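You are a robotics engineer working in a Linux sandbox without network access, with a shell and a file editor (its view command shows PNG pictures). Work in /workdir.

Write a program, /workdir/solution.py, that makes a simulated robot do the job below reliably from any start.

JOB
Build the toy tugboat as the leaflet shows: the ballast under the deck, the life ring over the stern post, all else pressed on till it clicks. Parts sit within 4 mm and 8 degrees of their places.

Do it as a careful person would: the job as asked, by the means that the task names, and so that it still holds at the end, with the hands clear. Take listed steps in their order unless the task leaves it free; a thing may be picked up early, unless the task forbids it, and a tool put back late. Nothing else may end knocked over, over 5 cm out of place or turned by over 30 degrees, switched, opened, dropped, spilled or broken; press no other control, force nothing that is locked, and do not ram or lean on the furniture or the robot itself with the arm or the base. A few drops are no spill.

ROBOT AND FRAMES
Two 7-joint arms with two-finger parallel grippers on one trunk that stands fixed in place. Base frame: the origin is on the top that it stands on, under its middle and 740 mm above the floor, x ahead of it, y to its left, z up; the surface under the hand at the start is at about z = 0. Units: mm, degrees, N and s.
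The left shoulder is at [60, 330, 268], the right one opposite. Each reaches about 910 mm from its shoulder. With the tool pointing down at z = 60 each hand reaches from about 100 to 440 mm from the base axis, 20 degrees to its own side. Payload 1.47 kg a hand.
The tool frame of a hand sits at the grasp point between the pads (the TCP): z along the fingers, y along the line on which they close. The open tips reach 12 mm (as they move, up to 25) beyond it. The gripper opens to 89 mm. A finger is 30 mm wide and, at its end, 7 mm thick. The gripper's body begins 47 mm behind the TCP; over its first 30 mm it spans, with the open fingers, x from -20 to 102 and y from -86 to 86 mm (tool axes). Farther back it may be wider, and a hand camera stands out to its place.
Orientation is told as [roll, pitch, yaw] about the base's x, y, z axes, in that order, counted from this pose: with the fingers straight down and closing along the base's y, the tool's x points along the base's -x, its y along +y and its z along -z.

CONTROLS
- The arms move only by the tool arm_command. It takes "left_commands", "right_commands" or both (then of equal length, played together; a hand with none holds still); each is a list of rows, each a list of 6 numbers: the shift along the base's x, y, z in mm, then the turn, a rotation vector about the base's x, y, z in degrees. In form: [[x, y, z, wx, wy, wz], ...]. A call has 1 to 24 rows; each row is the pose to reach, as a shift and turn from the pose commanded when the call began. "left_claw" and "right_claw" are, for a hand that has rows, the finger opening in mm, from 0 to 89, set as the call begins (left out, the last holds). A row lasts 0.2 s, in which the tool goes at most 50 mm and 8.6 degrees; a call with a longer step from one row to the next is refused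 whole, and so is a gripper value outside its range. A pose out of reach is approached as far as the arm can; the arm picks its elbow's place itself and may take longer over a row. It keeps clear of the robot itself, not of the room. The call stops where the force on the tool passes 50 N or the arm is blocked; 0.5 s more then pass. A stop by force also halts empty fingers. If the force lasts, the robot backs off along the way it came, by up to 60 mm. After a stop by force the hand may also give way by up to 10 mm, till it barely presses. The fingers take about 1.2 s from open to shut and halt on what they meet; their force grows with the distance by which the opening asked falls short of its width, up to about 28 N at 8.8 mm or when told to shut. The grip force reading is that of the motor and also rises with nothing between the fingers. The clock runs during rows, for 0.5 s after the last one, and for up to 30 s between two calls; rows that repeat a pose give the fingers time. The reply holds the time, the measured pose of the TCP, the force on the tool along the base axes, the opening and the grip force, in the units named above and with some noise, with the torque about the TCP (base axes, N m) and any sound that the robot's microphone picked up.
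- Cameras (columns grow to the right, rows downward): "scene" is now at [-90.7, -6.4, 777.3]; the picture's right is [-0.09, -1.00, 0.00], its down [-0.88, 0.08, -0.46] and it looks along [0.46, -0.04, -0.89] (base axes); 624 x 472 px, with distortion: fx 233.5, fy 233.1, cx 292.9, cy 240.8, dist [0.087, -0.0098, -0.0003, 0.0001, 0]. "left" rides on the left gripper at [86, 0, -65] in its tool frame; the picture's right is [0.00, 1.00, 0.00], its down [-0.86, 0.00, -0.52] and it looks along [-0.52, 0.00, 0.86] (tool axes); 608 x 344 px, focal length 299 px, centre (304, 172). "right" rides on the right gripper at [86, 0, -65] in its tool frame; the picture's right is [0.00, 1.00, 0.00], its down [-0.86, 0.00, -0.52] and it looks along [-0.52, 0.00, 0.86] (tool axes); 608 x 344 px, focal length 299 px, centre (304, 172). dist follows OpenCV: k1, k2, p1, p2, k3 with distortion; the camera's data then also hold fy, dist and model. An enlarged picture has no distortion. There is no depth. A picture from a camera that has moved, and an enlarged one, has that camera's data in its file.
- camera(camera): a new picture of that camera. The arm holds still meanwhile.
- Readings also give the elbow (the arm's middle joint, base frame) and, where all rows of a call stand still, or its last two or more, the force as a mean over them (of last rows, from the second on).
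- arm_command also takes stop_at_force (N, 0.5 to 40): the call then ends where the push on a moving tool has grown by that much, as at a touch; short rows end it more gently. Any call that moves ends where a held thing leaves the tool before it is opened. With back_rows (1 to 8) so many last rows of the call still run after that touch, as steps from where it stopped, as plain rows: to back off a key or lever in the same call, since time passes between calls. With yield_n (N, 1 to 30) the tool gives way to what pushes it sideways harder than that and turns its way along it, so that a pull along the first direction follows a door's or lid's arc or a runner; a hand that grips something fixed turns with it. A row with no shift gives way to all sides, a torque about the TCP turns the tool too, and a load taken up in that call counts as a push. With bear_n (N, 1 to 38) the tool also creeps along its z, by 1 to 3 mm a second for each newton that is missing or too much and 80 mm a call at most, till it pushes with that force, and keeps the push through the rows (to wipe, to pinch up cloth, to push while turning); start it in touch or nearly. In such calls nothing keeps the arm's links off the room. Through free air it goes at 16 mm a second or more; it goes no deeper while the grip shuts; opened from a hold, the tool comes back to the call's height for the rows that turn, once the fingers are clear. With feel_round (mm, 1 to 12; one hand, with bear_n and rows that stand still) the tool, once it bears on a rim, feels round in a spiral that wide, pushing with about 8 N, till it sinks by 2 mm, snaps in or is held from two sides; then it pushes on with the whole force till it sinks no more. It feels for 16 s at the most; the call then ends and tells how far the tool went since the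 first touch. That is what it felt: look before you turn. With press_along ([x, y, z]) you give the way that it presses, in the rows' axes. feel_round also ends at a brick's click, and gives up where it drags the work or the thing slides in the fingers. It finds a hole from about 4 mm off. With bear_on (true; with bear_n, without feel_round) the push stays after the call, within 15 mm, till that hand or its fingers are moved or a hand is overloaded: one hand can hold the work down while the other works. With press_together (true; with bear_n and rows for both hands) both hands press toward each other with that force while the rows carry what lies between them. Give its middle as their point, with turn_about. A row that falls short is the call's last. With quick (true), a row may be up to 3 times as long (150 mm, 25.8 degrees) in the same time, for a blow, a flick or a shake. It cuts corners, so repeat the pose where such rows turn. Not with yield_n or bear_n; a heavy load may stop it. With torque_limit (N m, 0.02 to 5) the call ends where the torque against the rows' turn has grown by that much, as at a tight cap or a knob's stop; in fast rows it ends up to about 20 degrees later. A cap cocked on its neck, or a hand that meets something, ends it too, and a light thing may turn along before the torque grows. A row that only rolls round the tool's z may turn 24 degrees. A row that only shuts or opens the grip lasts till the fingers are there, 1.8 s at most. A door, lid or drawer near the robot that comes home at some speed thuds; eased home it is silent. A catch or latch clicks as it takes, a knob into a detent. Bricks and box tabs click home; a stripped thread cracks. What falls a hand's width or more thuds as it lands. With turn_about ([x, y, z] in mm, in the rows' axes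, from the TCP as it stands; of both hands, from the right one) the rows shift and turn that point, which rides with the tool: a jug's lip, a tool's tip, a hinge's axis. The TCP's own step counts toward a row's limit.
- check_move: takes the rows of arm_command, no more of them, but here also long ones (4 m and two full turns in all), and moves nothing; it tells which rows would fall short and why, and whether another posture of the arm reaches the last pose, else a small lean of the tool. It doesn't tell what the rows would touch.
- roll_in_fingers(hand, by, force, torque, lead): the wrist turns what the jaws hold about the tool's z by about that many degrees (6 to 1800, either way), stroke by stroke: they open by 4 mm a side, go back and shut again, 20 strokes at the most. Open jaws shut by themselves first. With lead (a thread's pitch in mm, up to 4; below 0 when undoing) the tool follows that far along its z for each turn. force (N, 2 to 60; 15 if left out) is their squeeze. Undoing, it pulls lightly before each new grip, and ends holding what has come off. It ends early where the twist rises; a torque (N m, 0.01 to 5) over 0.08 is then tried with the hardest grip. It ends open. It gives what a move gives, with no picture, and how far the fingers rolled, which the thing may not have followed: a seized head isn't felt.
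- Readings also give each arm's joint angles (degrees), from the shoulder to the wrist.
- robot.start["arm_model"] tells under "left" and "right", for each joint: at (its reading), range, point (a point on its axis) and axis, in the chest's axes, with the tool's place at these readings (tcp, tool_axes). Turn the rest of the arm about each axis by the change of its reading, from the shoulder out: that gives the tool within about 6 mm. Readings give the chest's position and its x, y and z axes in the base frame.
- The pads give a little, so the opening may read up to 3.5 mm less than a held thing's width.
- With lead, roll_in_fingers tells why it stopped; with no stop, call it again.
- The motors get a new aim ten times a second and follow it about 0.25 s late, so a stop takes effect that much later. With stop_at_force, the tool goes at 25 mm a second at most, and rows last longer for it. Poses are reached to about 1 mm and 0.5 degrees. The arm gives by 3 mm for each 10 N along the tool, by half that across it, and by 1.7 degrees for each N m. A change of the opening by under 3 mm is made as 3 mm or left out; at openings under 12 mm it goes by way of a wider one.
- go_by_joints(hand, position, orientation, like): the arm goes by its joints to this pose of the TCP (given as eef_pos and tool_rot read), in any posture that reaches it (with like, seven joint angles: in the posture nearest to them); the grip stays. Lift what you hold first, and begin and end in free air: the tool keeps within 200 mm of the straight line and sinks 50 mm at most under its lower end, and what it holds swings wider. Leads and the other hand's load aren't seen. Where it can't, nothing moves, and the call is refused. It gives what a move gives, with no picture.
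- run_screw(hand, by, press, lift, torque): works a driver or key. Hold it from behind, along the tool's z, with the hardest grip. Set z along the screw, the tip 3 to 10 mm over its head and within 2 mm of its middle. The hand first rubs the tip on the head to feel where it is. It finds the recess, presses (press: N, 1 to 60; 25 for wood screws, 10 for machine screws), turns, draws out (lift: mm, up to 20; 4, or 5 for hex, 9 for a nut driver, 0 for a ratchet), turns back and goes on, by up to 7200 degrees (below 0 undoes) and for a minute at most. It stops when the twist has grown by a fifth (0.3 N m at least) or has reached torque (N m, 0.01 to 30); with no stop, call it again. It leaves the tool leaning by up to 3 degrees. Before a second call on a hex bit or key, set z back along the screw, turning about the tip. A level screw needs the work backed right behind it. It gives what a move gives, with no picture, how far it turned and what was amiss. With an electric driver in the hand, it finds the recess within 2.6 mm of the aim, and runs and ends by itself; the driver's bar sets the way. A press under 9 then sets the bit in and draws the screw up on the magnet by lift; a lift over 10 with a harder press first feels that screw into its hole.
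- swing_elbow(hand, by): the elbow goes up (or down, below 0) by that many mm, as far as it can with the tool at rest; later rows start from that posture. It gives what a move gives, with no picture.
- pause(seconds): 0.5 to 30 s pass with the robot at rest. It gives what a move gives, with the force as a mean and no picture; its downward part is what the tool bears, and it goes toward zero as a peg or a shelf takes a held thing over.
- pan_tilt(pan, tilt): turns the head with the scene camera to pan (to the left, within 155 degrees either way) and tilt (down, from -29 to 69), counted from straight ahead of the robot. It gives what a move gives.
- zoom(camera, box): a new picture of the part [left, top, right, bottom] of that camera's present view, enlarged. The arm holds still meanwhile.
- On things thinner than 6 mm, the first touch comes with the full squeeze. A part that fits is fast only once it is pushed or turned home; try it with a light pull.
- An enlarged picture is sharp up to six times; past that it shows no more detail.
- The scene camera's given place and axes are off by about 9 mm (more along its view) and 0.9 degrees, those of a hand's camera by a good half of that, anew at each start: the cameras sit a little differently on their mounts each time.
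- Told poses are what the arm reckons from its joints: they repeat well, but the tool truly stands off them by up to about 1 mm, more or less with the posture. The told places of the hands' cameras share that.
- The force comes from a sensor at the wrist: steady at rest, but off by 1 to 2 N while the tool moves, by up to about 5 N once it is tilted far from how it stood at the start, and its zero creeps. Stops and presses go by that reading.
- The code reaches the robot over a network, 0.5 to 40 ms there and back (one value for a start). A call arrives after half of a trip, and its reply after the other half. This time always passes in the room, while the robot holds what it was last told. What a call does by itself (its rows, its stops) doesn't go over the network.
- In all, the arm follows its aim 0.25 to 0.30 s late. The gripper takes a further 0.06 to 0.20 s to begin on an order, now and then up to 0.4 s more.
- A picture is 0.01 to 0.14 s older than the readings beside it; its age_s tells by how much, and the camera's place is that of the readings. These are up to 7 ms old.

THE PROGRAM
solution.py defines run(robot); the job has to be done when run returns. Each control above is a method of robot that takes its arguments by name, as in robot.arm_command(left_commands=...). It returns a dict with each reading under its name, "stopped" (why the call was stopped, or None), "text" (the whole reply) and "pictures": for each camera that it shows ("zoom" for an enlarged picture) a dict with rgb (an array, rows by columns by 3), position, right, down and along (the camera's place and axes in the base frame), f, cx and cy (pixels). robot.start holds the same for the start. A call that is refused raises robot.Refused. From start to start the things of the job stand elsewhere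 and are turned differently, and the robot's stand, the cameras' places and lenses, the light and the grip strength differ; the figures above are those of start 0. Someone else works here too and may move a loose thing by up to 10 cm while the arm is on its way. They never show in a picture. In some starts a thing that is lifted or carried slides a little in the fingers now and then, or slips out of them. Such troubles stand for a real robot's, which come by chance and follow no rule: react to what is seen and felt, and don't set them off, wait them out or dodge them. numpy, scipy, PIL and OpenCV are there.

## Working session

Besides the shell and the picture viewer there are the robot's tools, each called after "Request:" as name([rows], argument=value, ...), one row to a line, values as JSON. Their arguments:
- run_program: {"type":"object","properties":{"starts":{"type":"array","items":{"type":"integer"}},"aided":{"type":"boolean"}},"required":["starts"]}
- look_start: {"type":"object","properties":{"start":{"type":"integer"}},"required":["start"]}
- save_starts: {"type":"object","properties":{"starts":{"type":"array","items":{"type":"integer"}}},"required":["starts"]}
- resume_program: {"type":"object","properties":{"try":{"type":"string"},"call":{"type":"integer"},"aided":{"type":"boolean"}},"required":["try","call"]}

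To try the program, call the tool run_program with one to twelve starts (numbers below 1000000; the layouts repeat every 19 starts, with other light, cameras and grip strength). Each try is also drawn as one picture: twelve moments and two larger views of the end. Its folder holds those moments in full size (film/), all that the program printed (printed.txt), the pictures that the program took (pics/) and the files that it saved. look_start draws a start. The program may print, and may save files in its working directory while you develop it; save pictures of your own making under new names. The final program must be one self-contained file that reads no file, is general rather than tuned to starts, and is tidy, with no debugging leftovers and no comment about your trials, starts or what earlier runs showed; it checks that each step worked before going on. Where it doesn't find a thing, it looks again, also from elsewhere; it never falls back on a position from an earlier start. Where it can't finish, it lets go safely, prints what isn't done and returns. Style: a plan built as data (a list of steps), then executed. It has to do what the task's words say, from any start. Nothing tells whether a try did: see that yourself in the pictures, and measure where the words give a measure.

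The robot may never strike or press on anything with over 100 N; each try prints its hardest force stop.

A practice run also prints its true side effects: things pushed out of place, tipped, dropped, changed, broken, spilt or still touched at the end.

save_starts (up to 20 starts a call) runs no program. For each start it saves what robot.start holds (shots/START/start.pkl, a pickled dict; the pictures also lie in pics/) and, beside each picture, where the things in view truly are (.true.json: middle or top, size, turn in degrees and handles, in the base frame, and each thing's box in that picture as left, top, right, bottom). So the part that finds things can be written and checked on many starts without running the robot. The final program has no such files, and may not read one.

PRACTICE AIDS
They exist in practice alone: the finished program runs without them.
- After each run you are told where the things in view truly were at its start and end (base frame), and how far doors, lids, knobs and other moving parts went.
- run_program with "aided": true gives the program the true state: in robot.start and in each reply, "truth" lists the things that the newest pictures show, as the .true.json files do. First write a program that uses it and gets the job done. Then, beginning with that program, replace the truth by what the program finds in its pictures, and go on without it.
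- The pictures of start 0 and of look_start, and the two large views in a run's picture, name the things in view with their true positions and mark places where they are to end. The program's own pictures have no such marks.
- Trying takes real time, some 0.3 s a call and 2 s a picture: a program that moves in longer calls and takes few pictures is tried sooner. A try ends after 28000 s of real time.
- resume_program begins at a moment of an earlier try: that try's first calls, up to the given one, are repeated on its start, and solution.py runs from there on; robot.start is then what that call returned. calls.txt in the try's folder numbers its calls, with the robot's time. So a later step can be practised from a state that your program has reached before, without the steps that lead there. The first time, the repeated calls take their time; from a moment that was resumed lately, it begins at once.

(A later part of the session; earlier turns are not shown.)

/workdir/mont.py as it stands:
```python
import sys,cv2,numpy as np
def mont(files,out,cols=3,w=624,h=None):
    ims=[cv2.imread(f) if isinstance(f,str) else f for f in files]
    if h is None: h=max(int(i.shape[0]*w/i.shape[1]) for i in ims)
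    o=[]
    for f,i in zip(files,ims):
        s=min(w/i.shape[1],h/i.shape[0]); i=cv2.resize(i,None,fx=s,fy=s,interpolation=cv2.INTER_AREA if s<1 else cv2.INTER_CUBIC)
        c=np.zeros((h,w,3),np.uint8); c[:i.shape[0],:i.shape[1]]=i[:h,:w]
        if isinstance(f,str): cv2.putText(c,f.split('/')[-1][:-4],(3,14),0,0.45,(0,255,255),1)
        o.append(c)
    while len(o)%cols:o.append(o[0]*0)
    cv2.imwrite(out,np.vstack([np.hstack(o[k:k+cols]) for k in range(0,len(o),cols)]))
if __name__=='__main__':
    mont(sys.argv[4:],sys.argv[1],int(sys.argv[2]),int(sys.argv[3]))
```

View /workdir/pics/a.png

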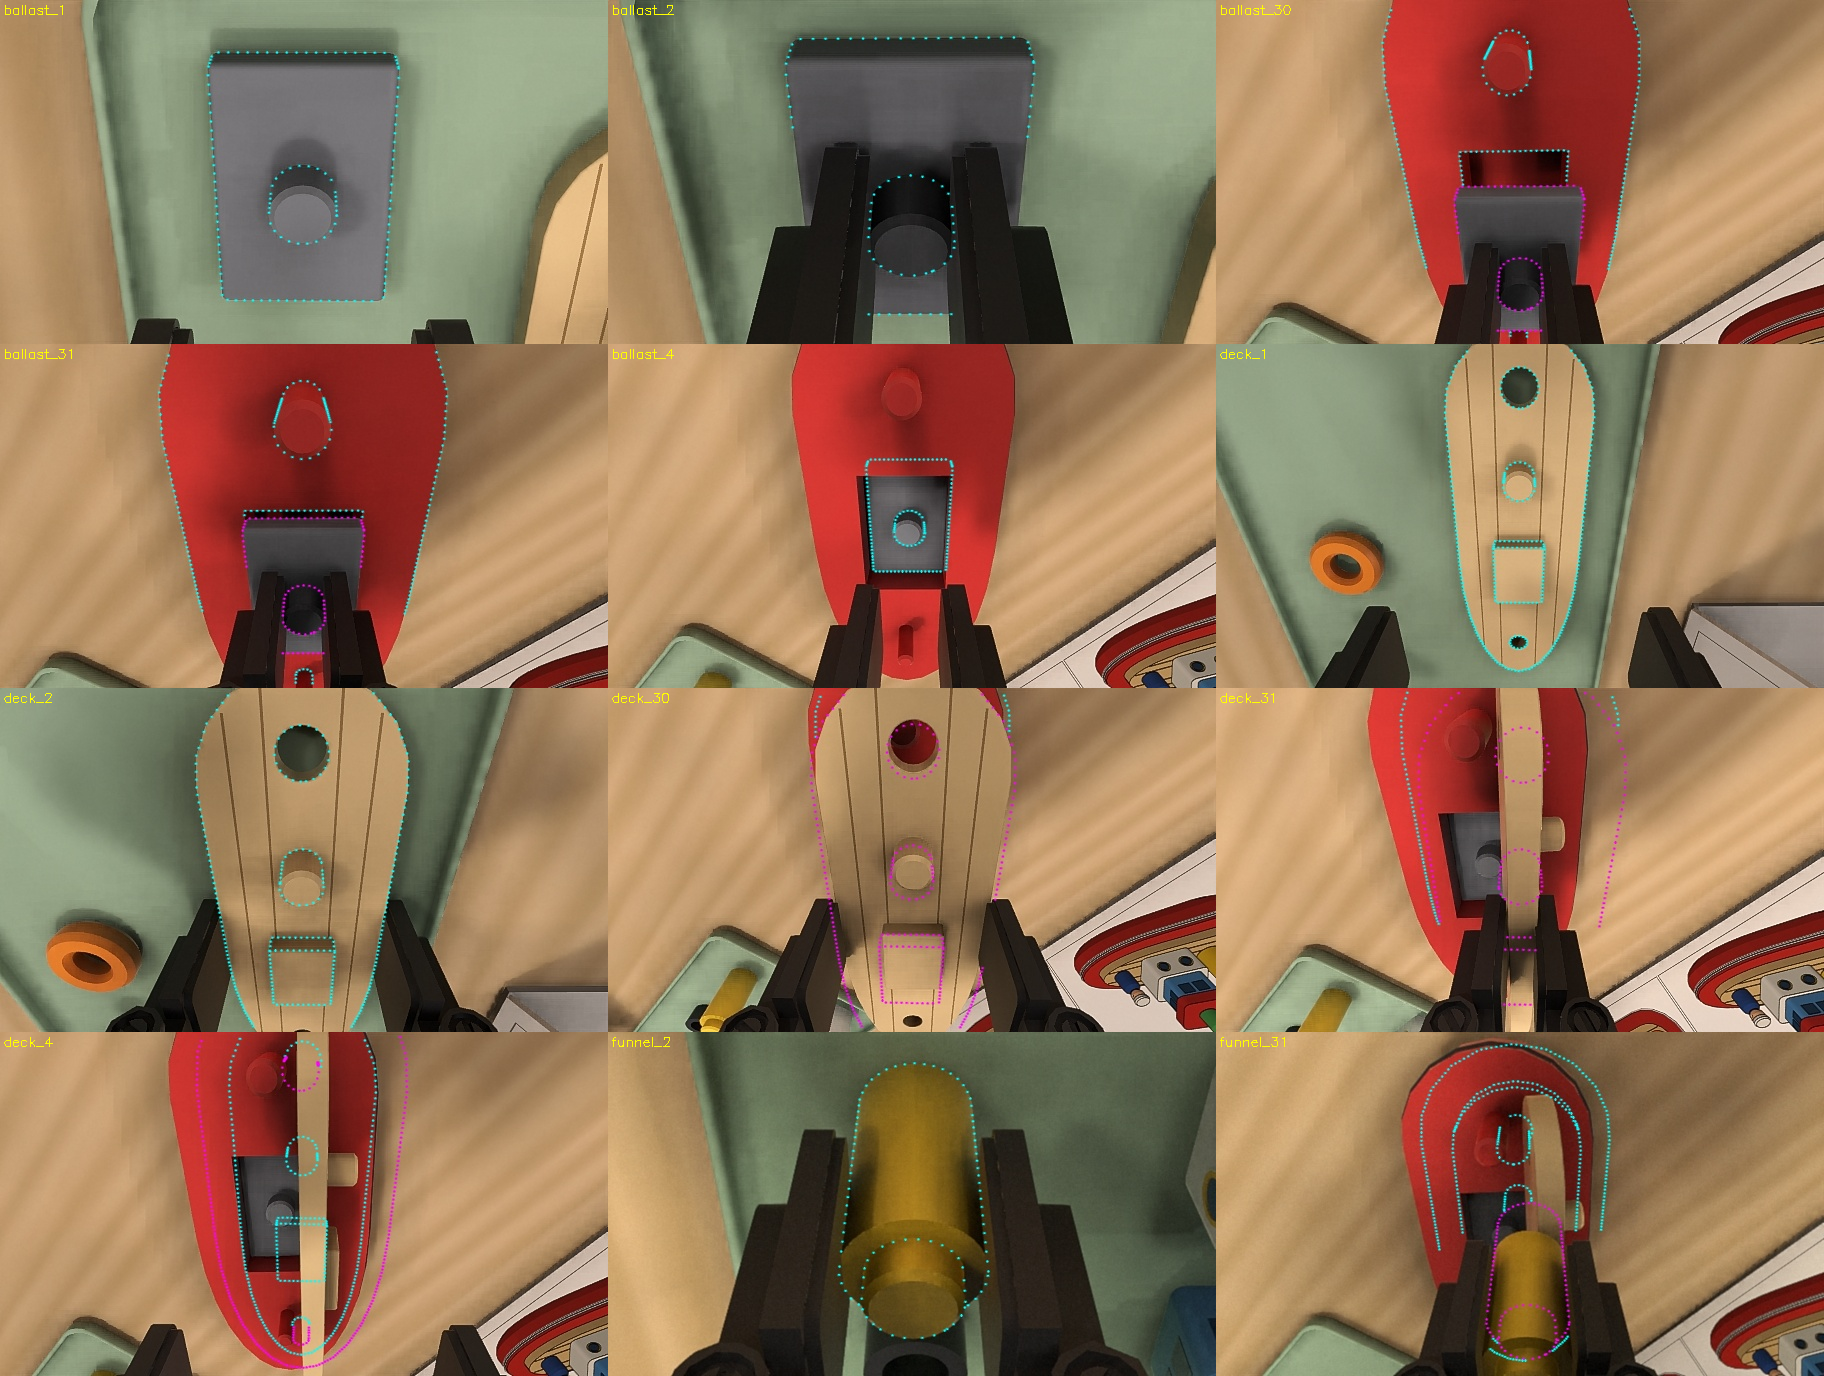

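```bash
cd /workdir; grep -E "^(=====|held|in hand|pick|down|gap)" runs/007_start1/printed.txt | cut -c1-170 | tail -n +19 | awk '/^in hand/{c++; if(c%2==0) next} {print}'; grep -n -i -E "click|thud|sound|heard" runs/007_start1/printed.txt | cut -c1-250 | head; sed -n 20,52p runs/007_start1/calls.txt | tr '\n' ';'; ls runs/007_start1/film
```

```text
held [ 0.87  0.07  0.45  0.04  0.02 -0.19] 0.9411764705882353
in hand [ 0.89  0.11  0.65  0.25 -0.18 -0.19] 0.875 24.1
===== cabin 129.6
pick [ 283.     4.     4.3 -137.     0. ] [ 284.7     4.57    4.3  -137.      0.  ] 0.6648764108127061 [ 283.99    4.38    2.8  -137.61    0.09] 0.9475806451612904
down None [ 0.04 -0.3  -0.31 -0.21 -0.06  0.01] [0.5 0.1 0.1]
gap 42.2 27.3 [ 0.3 -0.1  0.4] 1.9000000000000057 [ 0.24 -0.3  -0.31 -0.21 -0.06  0.01]
held [-0.39  0.28  0.06  0.42 -0.37  0.14] 0.812
in hand [ 0.17  0.27 -0.11  0.56 -0.01 -0.61] 0.752 42.2
===== sailor 163.2
pick [ 529.   377.     4.3 -135.     0. ] [ 529.   377.     4.3 -135.     0. ] 0.9193526935737701 [ 528.34  376.48    2.59 -135.      0.01] 0.9908256880733946
down None [ 0.59  0.31  0.13 -0.12  0.12  0.14] [-0.1  0.3  0.1]
gap 17.8 28.0 [0.1 0.3 0. ] 1.4000000000000057 [0.59 0.31 0.03 0.38 0.05 0.14]
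held [-0.01  0.38 -0.4  -0.28  0.44  0.1 ] 0.9313725490196079
in hand [ 2.41  0.42 -1.65 -0.21 -0.34  0.1 ] 0.6868686868686869 17.8
===== ring 199.5
pick [ 572.   420.     4.3 -135.     0. ] [ 571.42  419.43    4.3  -135.      0.  ] 0.9994655827230611 [ 571.06  419.38    3.82 -135.      0.01] 1.0
down None [ 0.55 -0.12 -0.19 -0.4  -0.29 -0.08] [0.  0.4 0. ]
gap 30.3 27.8 [-0.1  0.1  0.2] 2.1999999999999886 [ 0.25 -1.12  0.01 -0.4  -0.29 -0.08]
held [-0.24  0.47  0.57  0.52 -0.23 -0.04] 0.9090909090909091
in hand [ 0.4   0.46 -0.    0.51 -1.16 -0.04] 0.9104477611940298 30.3
===== funnel top 222.1
pick [ 174.    15.     4.3 -137.     0. ] [ 176.32   16.13    4.3  -137.      0.  ] 0.7734426812605341 [ 175.65   15.55    3.62 -137.      0.01] 1.0
down None [-0.23 -0.07 -0.55 -0.15  0.01  0.04] [ 0.1 -0.1  0. ]
gap 24.8 27.9 [ 0.  -0.1  0. ] 1.4000000000000057 [ 0.37 -0.27 -0.35 -0.15  0.01 -0.36]
held [-0.06  0.1  -0.65  0.16 -0.2  -0.4 ] 0.9256198347107438
in hand [ 0.58  0.1  -1.2   0.2  -0.56 -0.4 ] 0.8181818181818182 24.8
===== wheelhouse 256.2
pick [ 229.   -46.     4.3 -137.     0. ] [ 231.17  -45.97    4.3  -137.      0.  ] 0.7708365730926915 [ 229.78  -46.53    2.81 -137.69    0.17] 0.9495412844036697
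down None [-0.05 -0.94 -0.71 -0.27  0.12  0.05] [0.2 0.3 0.3]
gap 34.0 27.6 [0.2 0.1 0.2] 1.400000000000034 [-0.35 -1.14 -0.91  0.15 -0.04  0.04]
held [ 0.99  0.17 -1.06  0.03 -0.34 -0.49] 0.8792270531400966
in hand [ 0.79  0.22 -1.1   0.03  0.94 -0.39] 0.8164251207729468 34.0
===== roof 288.9
pick [ 176.   -95.     4.3 -137.     0. ] [ 177.23  -93.9     4.3  -137.      0.  ] 0.8707300292216221 [ 177.19  -95.02    3.01 -137.6     0.04] 1.0
down None [-0.43  0.3   0.18 -0.01  0.18  0.24] [0.5 0.2 0.2]
gap 40.0 27.8 [0.5 0.  0.3] 1.900000000000034 [-0.43  0.1   0.08 -0.3   0.19  0.24]
held [ 0.78  0.05  0.29  0.18 -0.57 -0.48] 0.9942528735632183
in hand [ 0.68  0.05  0.52  0.13  0.24 -0.52] 0.9195402298850575 40.0
===== lamp 321.9
pick [ 121.   -34.     4.3 -137.     0. ] [ 123.79  -33.4     4.3  -137.      0.  ] 0.830621835310325 [ 122.93  -33.63    3.2  -137.      0.04] 0.9866666666666667
down None [-0.29 -0.12 -0.59 -0.15  0.45  0.13] [0.2 0.2 0.3]
gap 15.9 28.1 [ 0.1 -0.3  0.5] 1.400000000000034 [-0.29 -0.12 -0.49 -0.15  0.45  0.13]
held [ 1.36 -0.06 -1.1  -0.19 -0.4   0.13] 0.9324324324324325
in hand [ 2.7  -0.04 -2.43 -0.12  0.02  0.13] 0.8783783783783784 15.9
20 37.6 s arm_command;21 39.4 s arm_command;22 41.2 s arm_command;23 42.2 s arm_command;24 42.2 s zoom;25 43.5 s arm_command;26 44.4 s arm_command;27 45.7 s arm_command;28 45.8 s zoom;29 47.6 s arm_command;30 50.3 s arm_command;31 51.5 s arm_command;32 51.5 s zoom;33 52.6 s arm_command;34 52.6 s zoom;35 53.5 s arm_command;36 54.3 s arm_command;37 55.1 s arm_command;38 56.9 s arm_command;39 57.9 s arm_command;40 59.2 s arm_command;41 59.3 s zoom;42 60.5 s arm_command;43 62.7 s arm_command;44 63.9 s arm_command;45 63.9 s zoom;46 65.2 s arm_command;47 66.2 s arm_command;48 68.1 s arm_command;49 68.1 s zoom;50 70.0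 s arm_command;51 72.3 s arm_command;52 73.5 s arm_command;00_0s.png
01_26s.png
02_43s.png
03_68s.png
04_90s.png
05_107s.png
06_134s.png
07_158s.png
08_198s.png
09_248s.png
10_291s.png
11_355s.png
```

```bash
cd /workdir; python3 mont.py pics/a.png 3 608 runs/007_start1/{sailor,ring,funnel\ top,cabin,wheelhouse,roof}_{2,30}.jpg
```

```text
(no output)
```

View /workdir/pics/a.png

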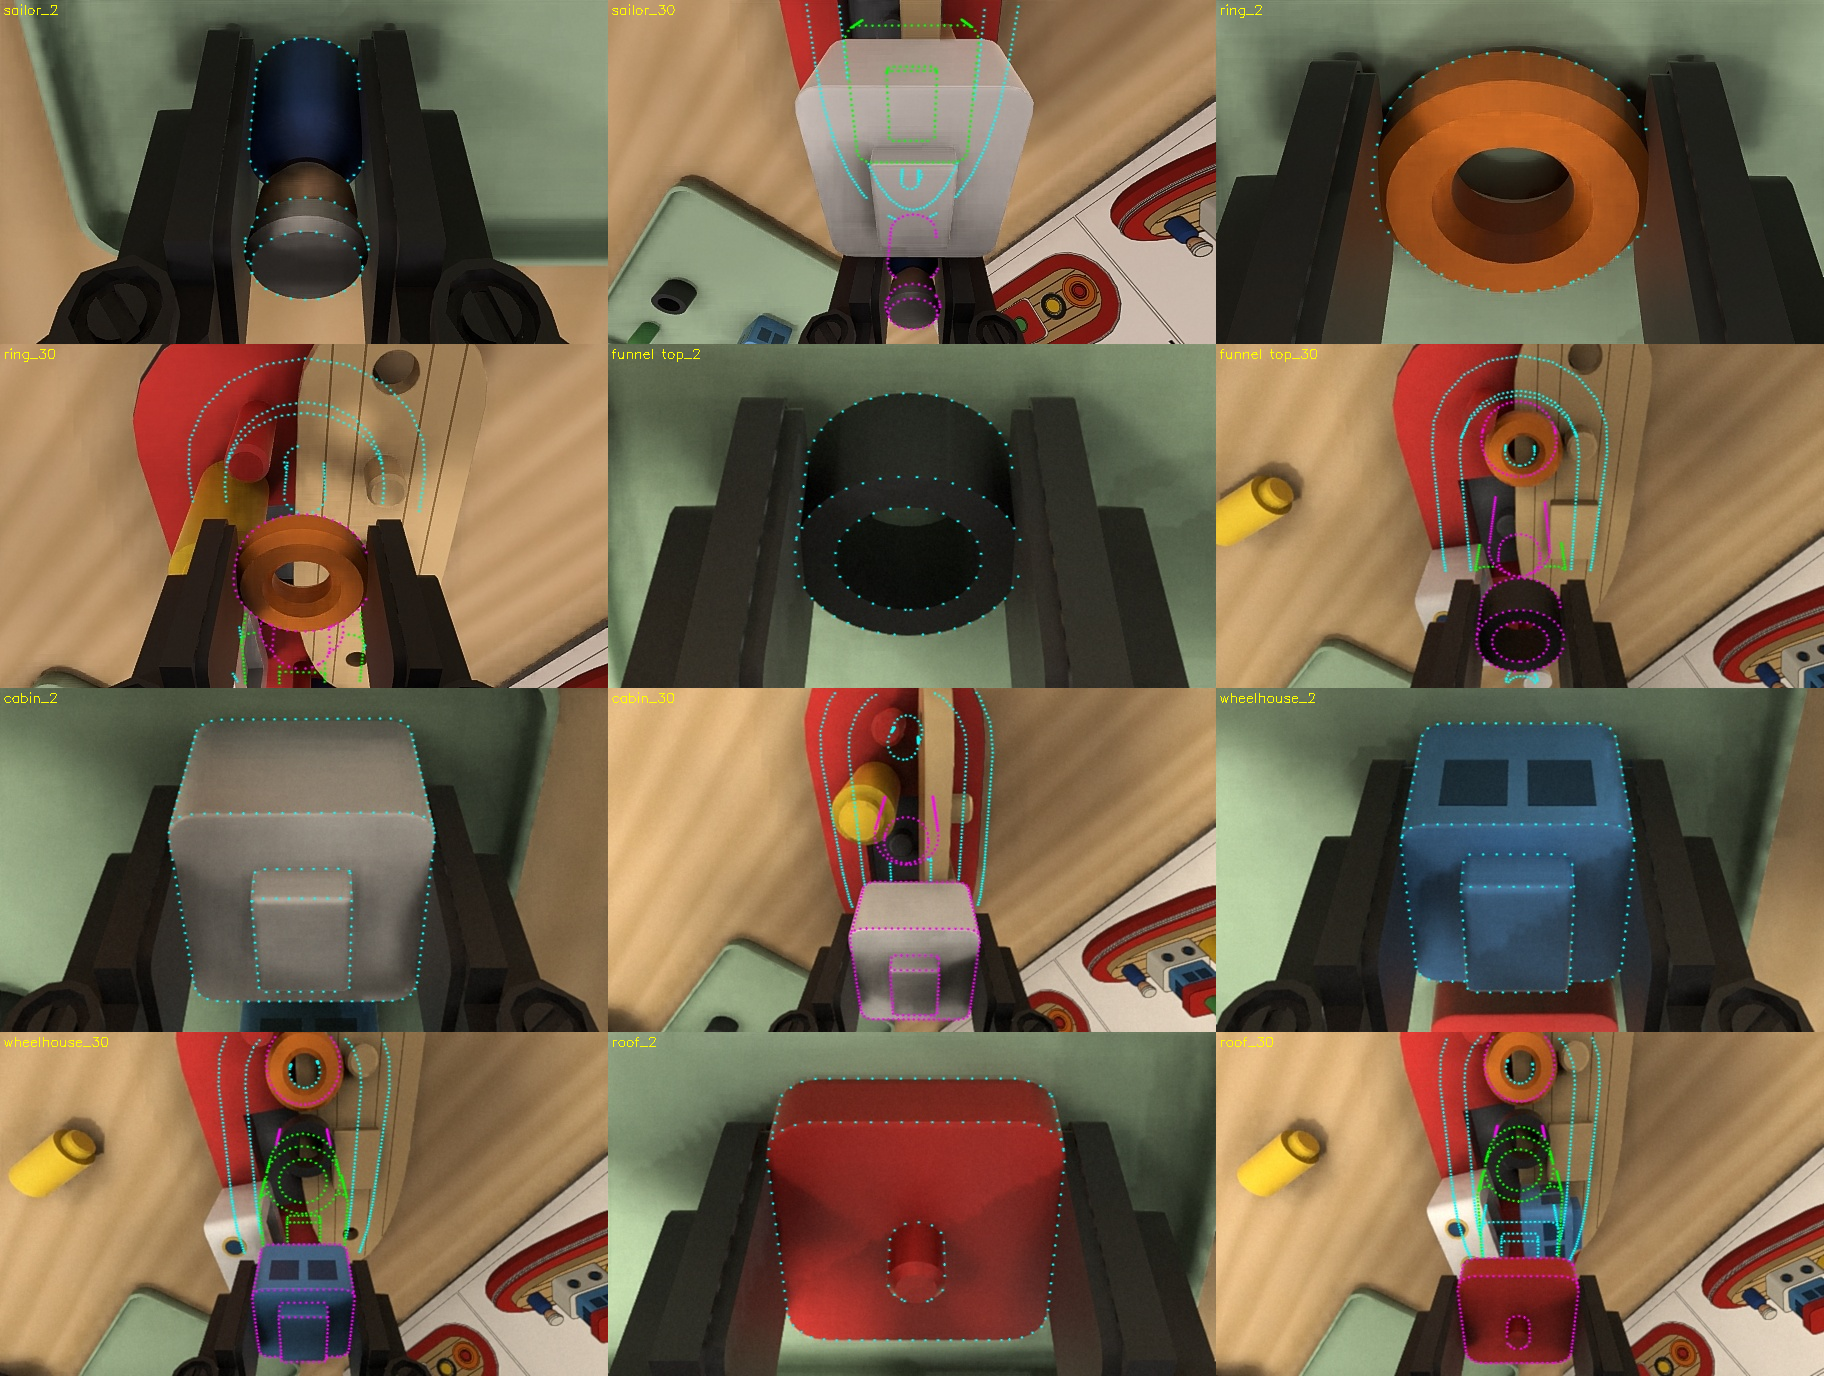

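```bash
cd /workdir; ls -la . src dev runs; wc -l src/* dev/*.py
```

```text
.:
total 68
drwxr-xr-x  8 agent agent  4096 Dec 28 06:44 .
drwxr-xr-x 22 root  root   4096 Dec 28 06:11 ..
drwxr-xr-x  2 agent agent  4096 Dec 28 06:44 dev
-rw-r--r--  1 agent agent   781 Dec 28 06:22 mont.py
drwxr-xr-x  2 agent agent  4096 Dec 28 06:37 pics
drwxr-xr-x  8 agent agent  4096 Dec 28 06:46 runs
drwxr-xr-x 21 agent agent  4096 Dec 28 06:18 shots
-rw-r--r--  1 agent agent   632 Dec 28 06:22 show.py
-rw-r--r--  1 agent agent 26781 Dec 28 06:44 solution.py
drwxr-xr-x  2 agent agent  4096 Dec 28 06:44 src
drwxr-xr-x  3 agent agent  4096 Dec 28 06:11 start0

dev:
total 76
drwxr-xr-x 2 agent agent 4096 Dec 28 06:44 .
drwxr-xr-x 8 agent agent 4096 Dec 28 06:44 ..
-rw-r--r-- 1 agent agent 2157 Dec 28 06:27 base.py
-rw-r--r-- 1 agent agent  902 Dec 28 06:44 dbg.py
-rw-r--r-- 1 agent agent 5579 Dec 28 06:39 dims.pkl
-rw-r--r-- 1 agent agent 8639 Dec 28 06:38 dims.py
-rw-r--r-- 1 agent agent 2717 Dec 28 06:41 dims2.pkl
-rw-r--r-- 1 agent agent 1434 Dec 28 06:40 dims2.py
-rw-r--r-- 1 agent agent  918 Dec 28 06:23 e1.py
-rw-r--r-- 1 agent agent 1583 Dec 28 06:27 e2.py
-rw-r--r-- 1 agent agent 6176 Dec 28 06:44 e3.py
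-rw-r--r-- 1 agent agent 3087 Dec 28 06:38 geo.py
-rw-r--r-- 1 agent agent 1137 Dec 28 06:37 m1.py
-rw-r--r-- 1 agent agent  920 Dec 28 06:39 m2.py
-rw-r--r-- 1 agent agent  353 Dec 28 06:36 viewlog.py

runs:
total 32
drwxr-xr-x 8 agent agent 4096 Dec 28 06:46 .
drwxr-xr-x 8 agent agent 4096 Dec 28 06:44 ..
drwxr-xr-x 4 agent agent 4096 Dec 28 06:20 002_start1
drwxr-xr-x 3 agent agent 4096 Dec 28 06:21 003_start2
drwxr-xr-x 4 agent agent 4096 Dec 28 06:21 004_start1
drwxr-xr-x 4 agent agent 4096 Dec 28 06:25 005_start0
drwxr-xr-x 4 agent agent 4096 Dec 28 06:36 006_start1
drwxr-xr-x 4 agent agent 4096 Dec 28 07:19 007_start1

src:
total 36
drwxr-xr-x 2 agent agent 4096 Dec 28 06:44 .
drwxr-xr-x 8 agent agent 4096 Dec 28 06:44 ..
-rw-r--r-- 1 agent agent 5033 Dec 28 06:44 10_geometry.py
-rw-r--r-- 1 agent agent 1546 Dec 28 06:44 20_toy.py
-rw-r--r-- 1 agent agent 9398 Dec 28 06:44 30_vision.py
-rw-r--r-- 1 agent agent 3726 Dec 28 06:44 40_hand.py
  148 src/10_geometry.py
   23 src/20_toy.py
  178 src/30_vision.py
   86 src/40_hand.py
   44 dev/base.py
   17 dev/dbg.py
  133 dev/dims.py
   19 dev/dims2.py
   19 dev/e1.py
   31 dev/e2.py
   76 dev/e3.py
   65 dev/geo.py
   18 dev/m1.py
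   17 dev/m2.py
    9 dev/viewlog.py
  883 total
```

```bash
cd /workdir; cat src/10_geometry.py src/20_toy.py
```

```text
"""Builds the toy tugboat as the leaflet shows. Units: mm, degrees, N."""
from dataclasses import dataclass

import cv2
import numpy as np
from scipy.ndimage import gaussian_filter1d
from scipy.spatial.transform import Rotation


# ---------------------------------------------------------------- geometry

def frame(position=(0, 0, 0), turn=(0, 0, 0)):
    """A 4 x 4 pose from a position and a rotation vector."""
    pose = np.eye(4)
    pose[:3, :3] = Rotation.from_rotvec(np.array(turn, float), degrees=True).as_matrix()
    pose[:3, 3] = position
    return pose


def level(x, y, z, yaw=0.0):
    return frame((x, y, z), (0, 0, yaw))


def inverse(pose):
    return np.linalg.inv(pose)


def carry(pose, points):
    return np.asarray(points, float) @ pose[:3, :3].T + pose[:3, 3]


def shifted(pose, shift):
    return frame(shift) @ pose


def raised(pose, height):
    return shifted(pose, (0, 0, height))


def turn_of(pose):
    return Rotation.from_matrix(pose[:3, :3]).as_rotvec(degrees=True)


def yaw_of(pose):
    return np.degrees(np.arctan2(pose[1, 0], pose[0, 0]))


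def lean_of(pose):
    return np.degrees(np.arccos(np.clip(pose[2, 2], -1, 1)))


def distance(a, b):
    return np.linalg.norm(a[:3, 3] - b[:3, 3])


def unit(vectors):
    return vectors / np.maximum(np.linalg.norm(vectors, axis=-1, keepdims=True), 1e-9)


def circle(radius, x=0.0, corners=24):
    angles = np.arange(corners) * 2 * np.pi / corners
    return np.c_[x + radius * np.cos(angles), radius * np.sin(angles)]


def oblong(length, width, radius, x=0.0, y=0.0):
    arcs = []
    for k, (sx, sy) in enumerate([(1, 1), (-1, 1), (-1, -1), (1, -1)]):
        angles = np.radians(90 * k + np.linspace(0, 90, 4))
        arcs.append(np.c_[x + sx * (length / 2 - radius) + radius * np.cos(angles),
                          y + sy * (width / 2 - radius) + radius * np.sin(angles)])
    return np.vstack(arcs)


def boat_line(stern, bow, width, shoulder):
    """The plan of hull and deck: a round stern and an elliptic bow."""
    fore, aft = np.radians(np.linspace(-90, 90, 15)), np.radians(np.linspace(90, 270, 11))
    half = width / 2
    return np.vstack([np.c_[shoulder + (bow - shoulder) * np.cos(fore), half * np.sin(fore)],
                      np.c_[stern + half + half * np.cos(aft), half * np.sin(aft)]])


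class Solid:
    """A convex body through rings at rising heights. Its outline and its creases show in pictures."""

    def __init__(self, rings, creases=(), outlined=True):
        count, n = len(rings), len(rings[0][0])
        self.points = np.vstack([np.c_[ring, np.full(n, z)] for ring, z in rings])
        grid = self.points.reshape(count, n, 3)
        ahead = np.roll(grid, -1, 1)
        sides = unit(np.cross(ahead[:-1] - grid[1:], ahead[1:] - grid[:-1]).reshape(-1, 3))
        self.normals = np.vstack([sides, [[0, 0, -1], [0, 0, 1]]])
        self.offsets = np.r_[(sides * grid[:-1].reshape(-1, 3)).sum(1), -rings[0][1], rings[-1][1]]
        edges, foot = [], (count - 1) * n
        for j in range(count):
            for i in range(n):
                k = j * n + i
                edges.append((k, j * n + (i + 1) % n, k - n if j else foot,
                              k if j < count - 1 else foot + 1, j in creases))
                if j < count - 1:
                    edges.append((k, k + n, j * n + (i - 1) % n, k, False))
        self.edges = np.array(edges, int)
        self.outlined = outlined

    def lines(self, eye):
        front = self.normals @ eye > self.offsets
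        a, b = front[self.edges[:, 2]], front[self.edges[:, 3]]
        return self.points[self.edges[((a != b) & self.outlined) | ((a | b) & (self.edges[:, 4] > 0)), :2]]

    def hides(self, eye, points, margin):
        room = self.offsets + margin - self.normals @ eye
        rate = (points - eye) @ self.normals.T
        reach = room / np.where(np.abs(rate) < 1e-9, 1e-9, rate)
        return np.where(rate < 0, reach, 0).max(1) < np.minimum(np.where(rate >= 0, reach, 1).min(1), 1)

    def clearance(self, points):
        return (points @ self.normals.T - self.offsets).max(-1)


class Rim:
    """The edge of a hole in a face that looks up (side 1) or down (side -1)."""

    def __init__(self, ring, z, side=1):
        self.points, self.side = np.c_[ring, np.full(len(ring), z)], side

    def lines(self, eye):
        lines = np.stack([self.points, np.roll(self.points, -1, 0)], 1)
        return lines if (eye[2] - self.points[0, 2]) * self.side > 0 else lines[:0]


def solids(shape):
    return [body for body in shape if isinstance(body, Solid)]


def prism(ring, low, high, **options):
    return Solid([(ring, low), (ring, high)], **options)


def turned(profile, x=0.0, **options):
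    return Solid([(circle(radius, x), z) for radius, z in profile], **options)


def peg(radius, low, high, x=0.0):
    return turned([(radius, low), (radius, high - 1.1), (radius - 1.1, high)], x)


def stud(length, width, low, high, x=0.0):
    return prism(oblong(length, width, 1, x), low, high, creases=(1,))


# ---------------------------------------------------------------- the toy
# A part's frame lies in the middle of its foot, x toward the bow. The hull's lies under its well.

SHAPES = {
    "hull": [prism(boat_line(-96, 100, 84, 11), 33, 35.7, creases=(1,), outlined=False),
             prism(boat_line(-94, 98, 82, 11), 0, 33, outlined=False),
             Rim(oblong(60, 40, 0.05), 35.7), peg(6, 35.7, 66, -64), peg(3.9, 35.7, 58, 58)],
    "ballast": [Solid([(oblong(56, 36, 0.5), 0), (oblong(58, 38, 1.5), 1), (oblong(58, 38, 1.5), 7.5),
                       (oblong(56, 36, 0.5), 8.5)]), peg(7, 8.5, 18.5)],
    "deck": [prism(boat_line(-82, 80, 54, 9), 0, 8.3, creases=(1,)), Rim(circle(6.6, -64), 8.3),
             Rim(circle(4.5, 58), 8.3), peg(5.9, 8.3, 20, -32), stud(29.6, 21.6, 8.3, 14, 12)],
    "funnel": [turned([(12, 0), (12, 42.2)]), peg(8, 42.2, 49)],
    "cabin": [prism(oblong(48, 42, 4.6), 0, 26, creases=(1,)), stud(23.8, 15.7, 26, 32)],
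    "sailor": [turned([(9, 0), (9, 16.8), (5, 22)]), turned([(5, 22), (7, 26), (7, 31)], outlined=False),
               turned([(7.4, 31), (8.3, 33.3), (7.3, 36)], creases=(2,))],
    "ring": [turned([(13.8, 0), (16, 2.2), (16, 7.4), (13.8, 9.6)])],
    "funnel top": [turned([(13, 0), (13, 14)], creases=(1,)), Rim(circle(8.4), 14)],
    "wheelhouse": [prism(oblong(36, 34, 3.8), 0, 24, creases=(1,)), stud(24, 15.9, 24, 30)],
    "roof": [prism(oblong(44, 40, 6), 0, 9.5, creases=(1,)), peg(3.9, 9.5, 18)],
    "lamp": [turned([(8, 0), (8, 15.5), (6.6, 20)], creases=(2,))],
}
```

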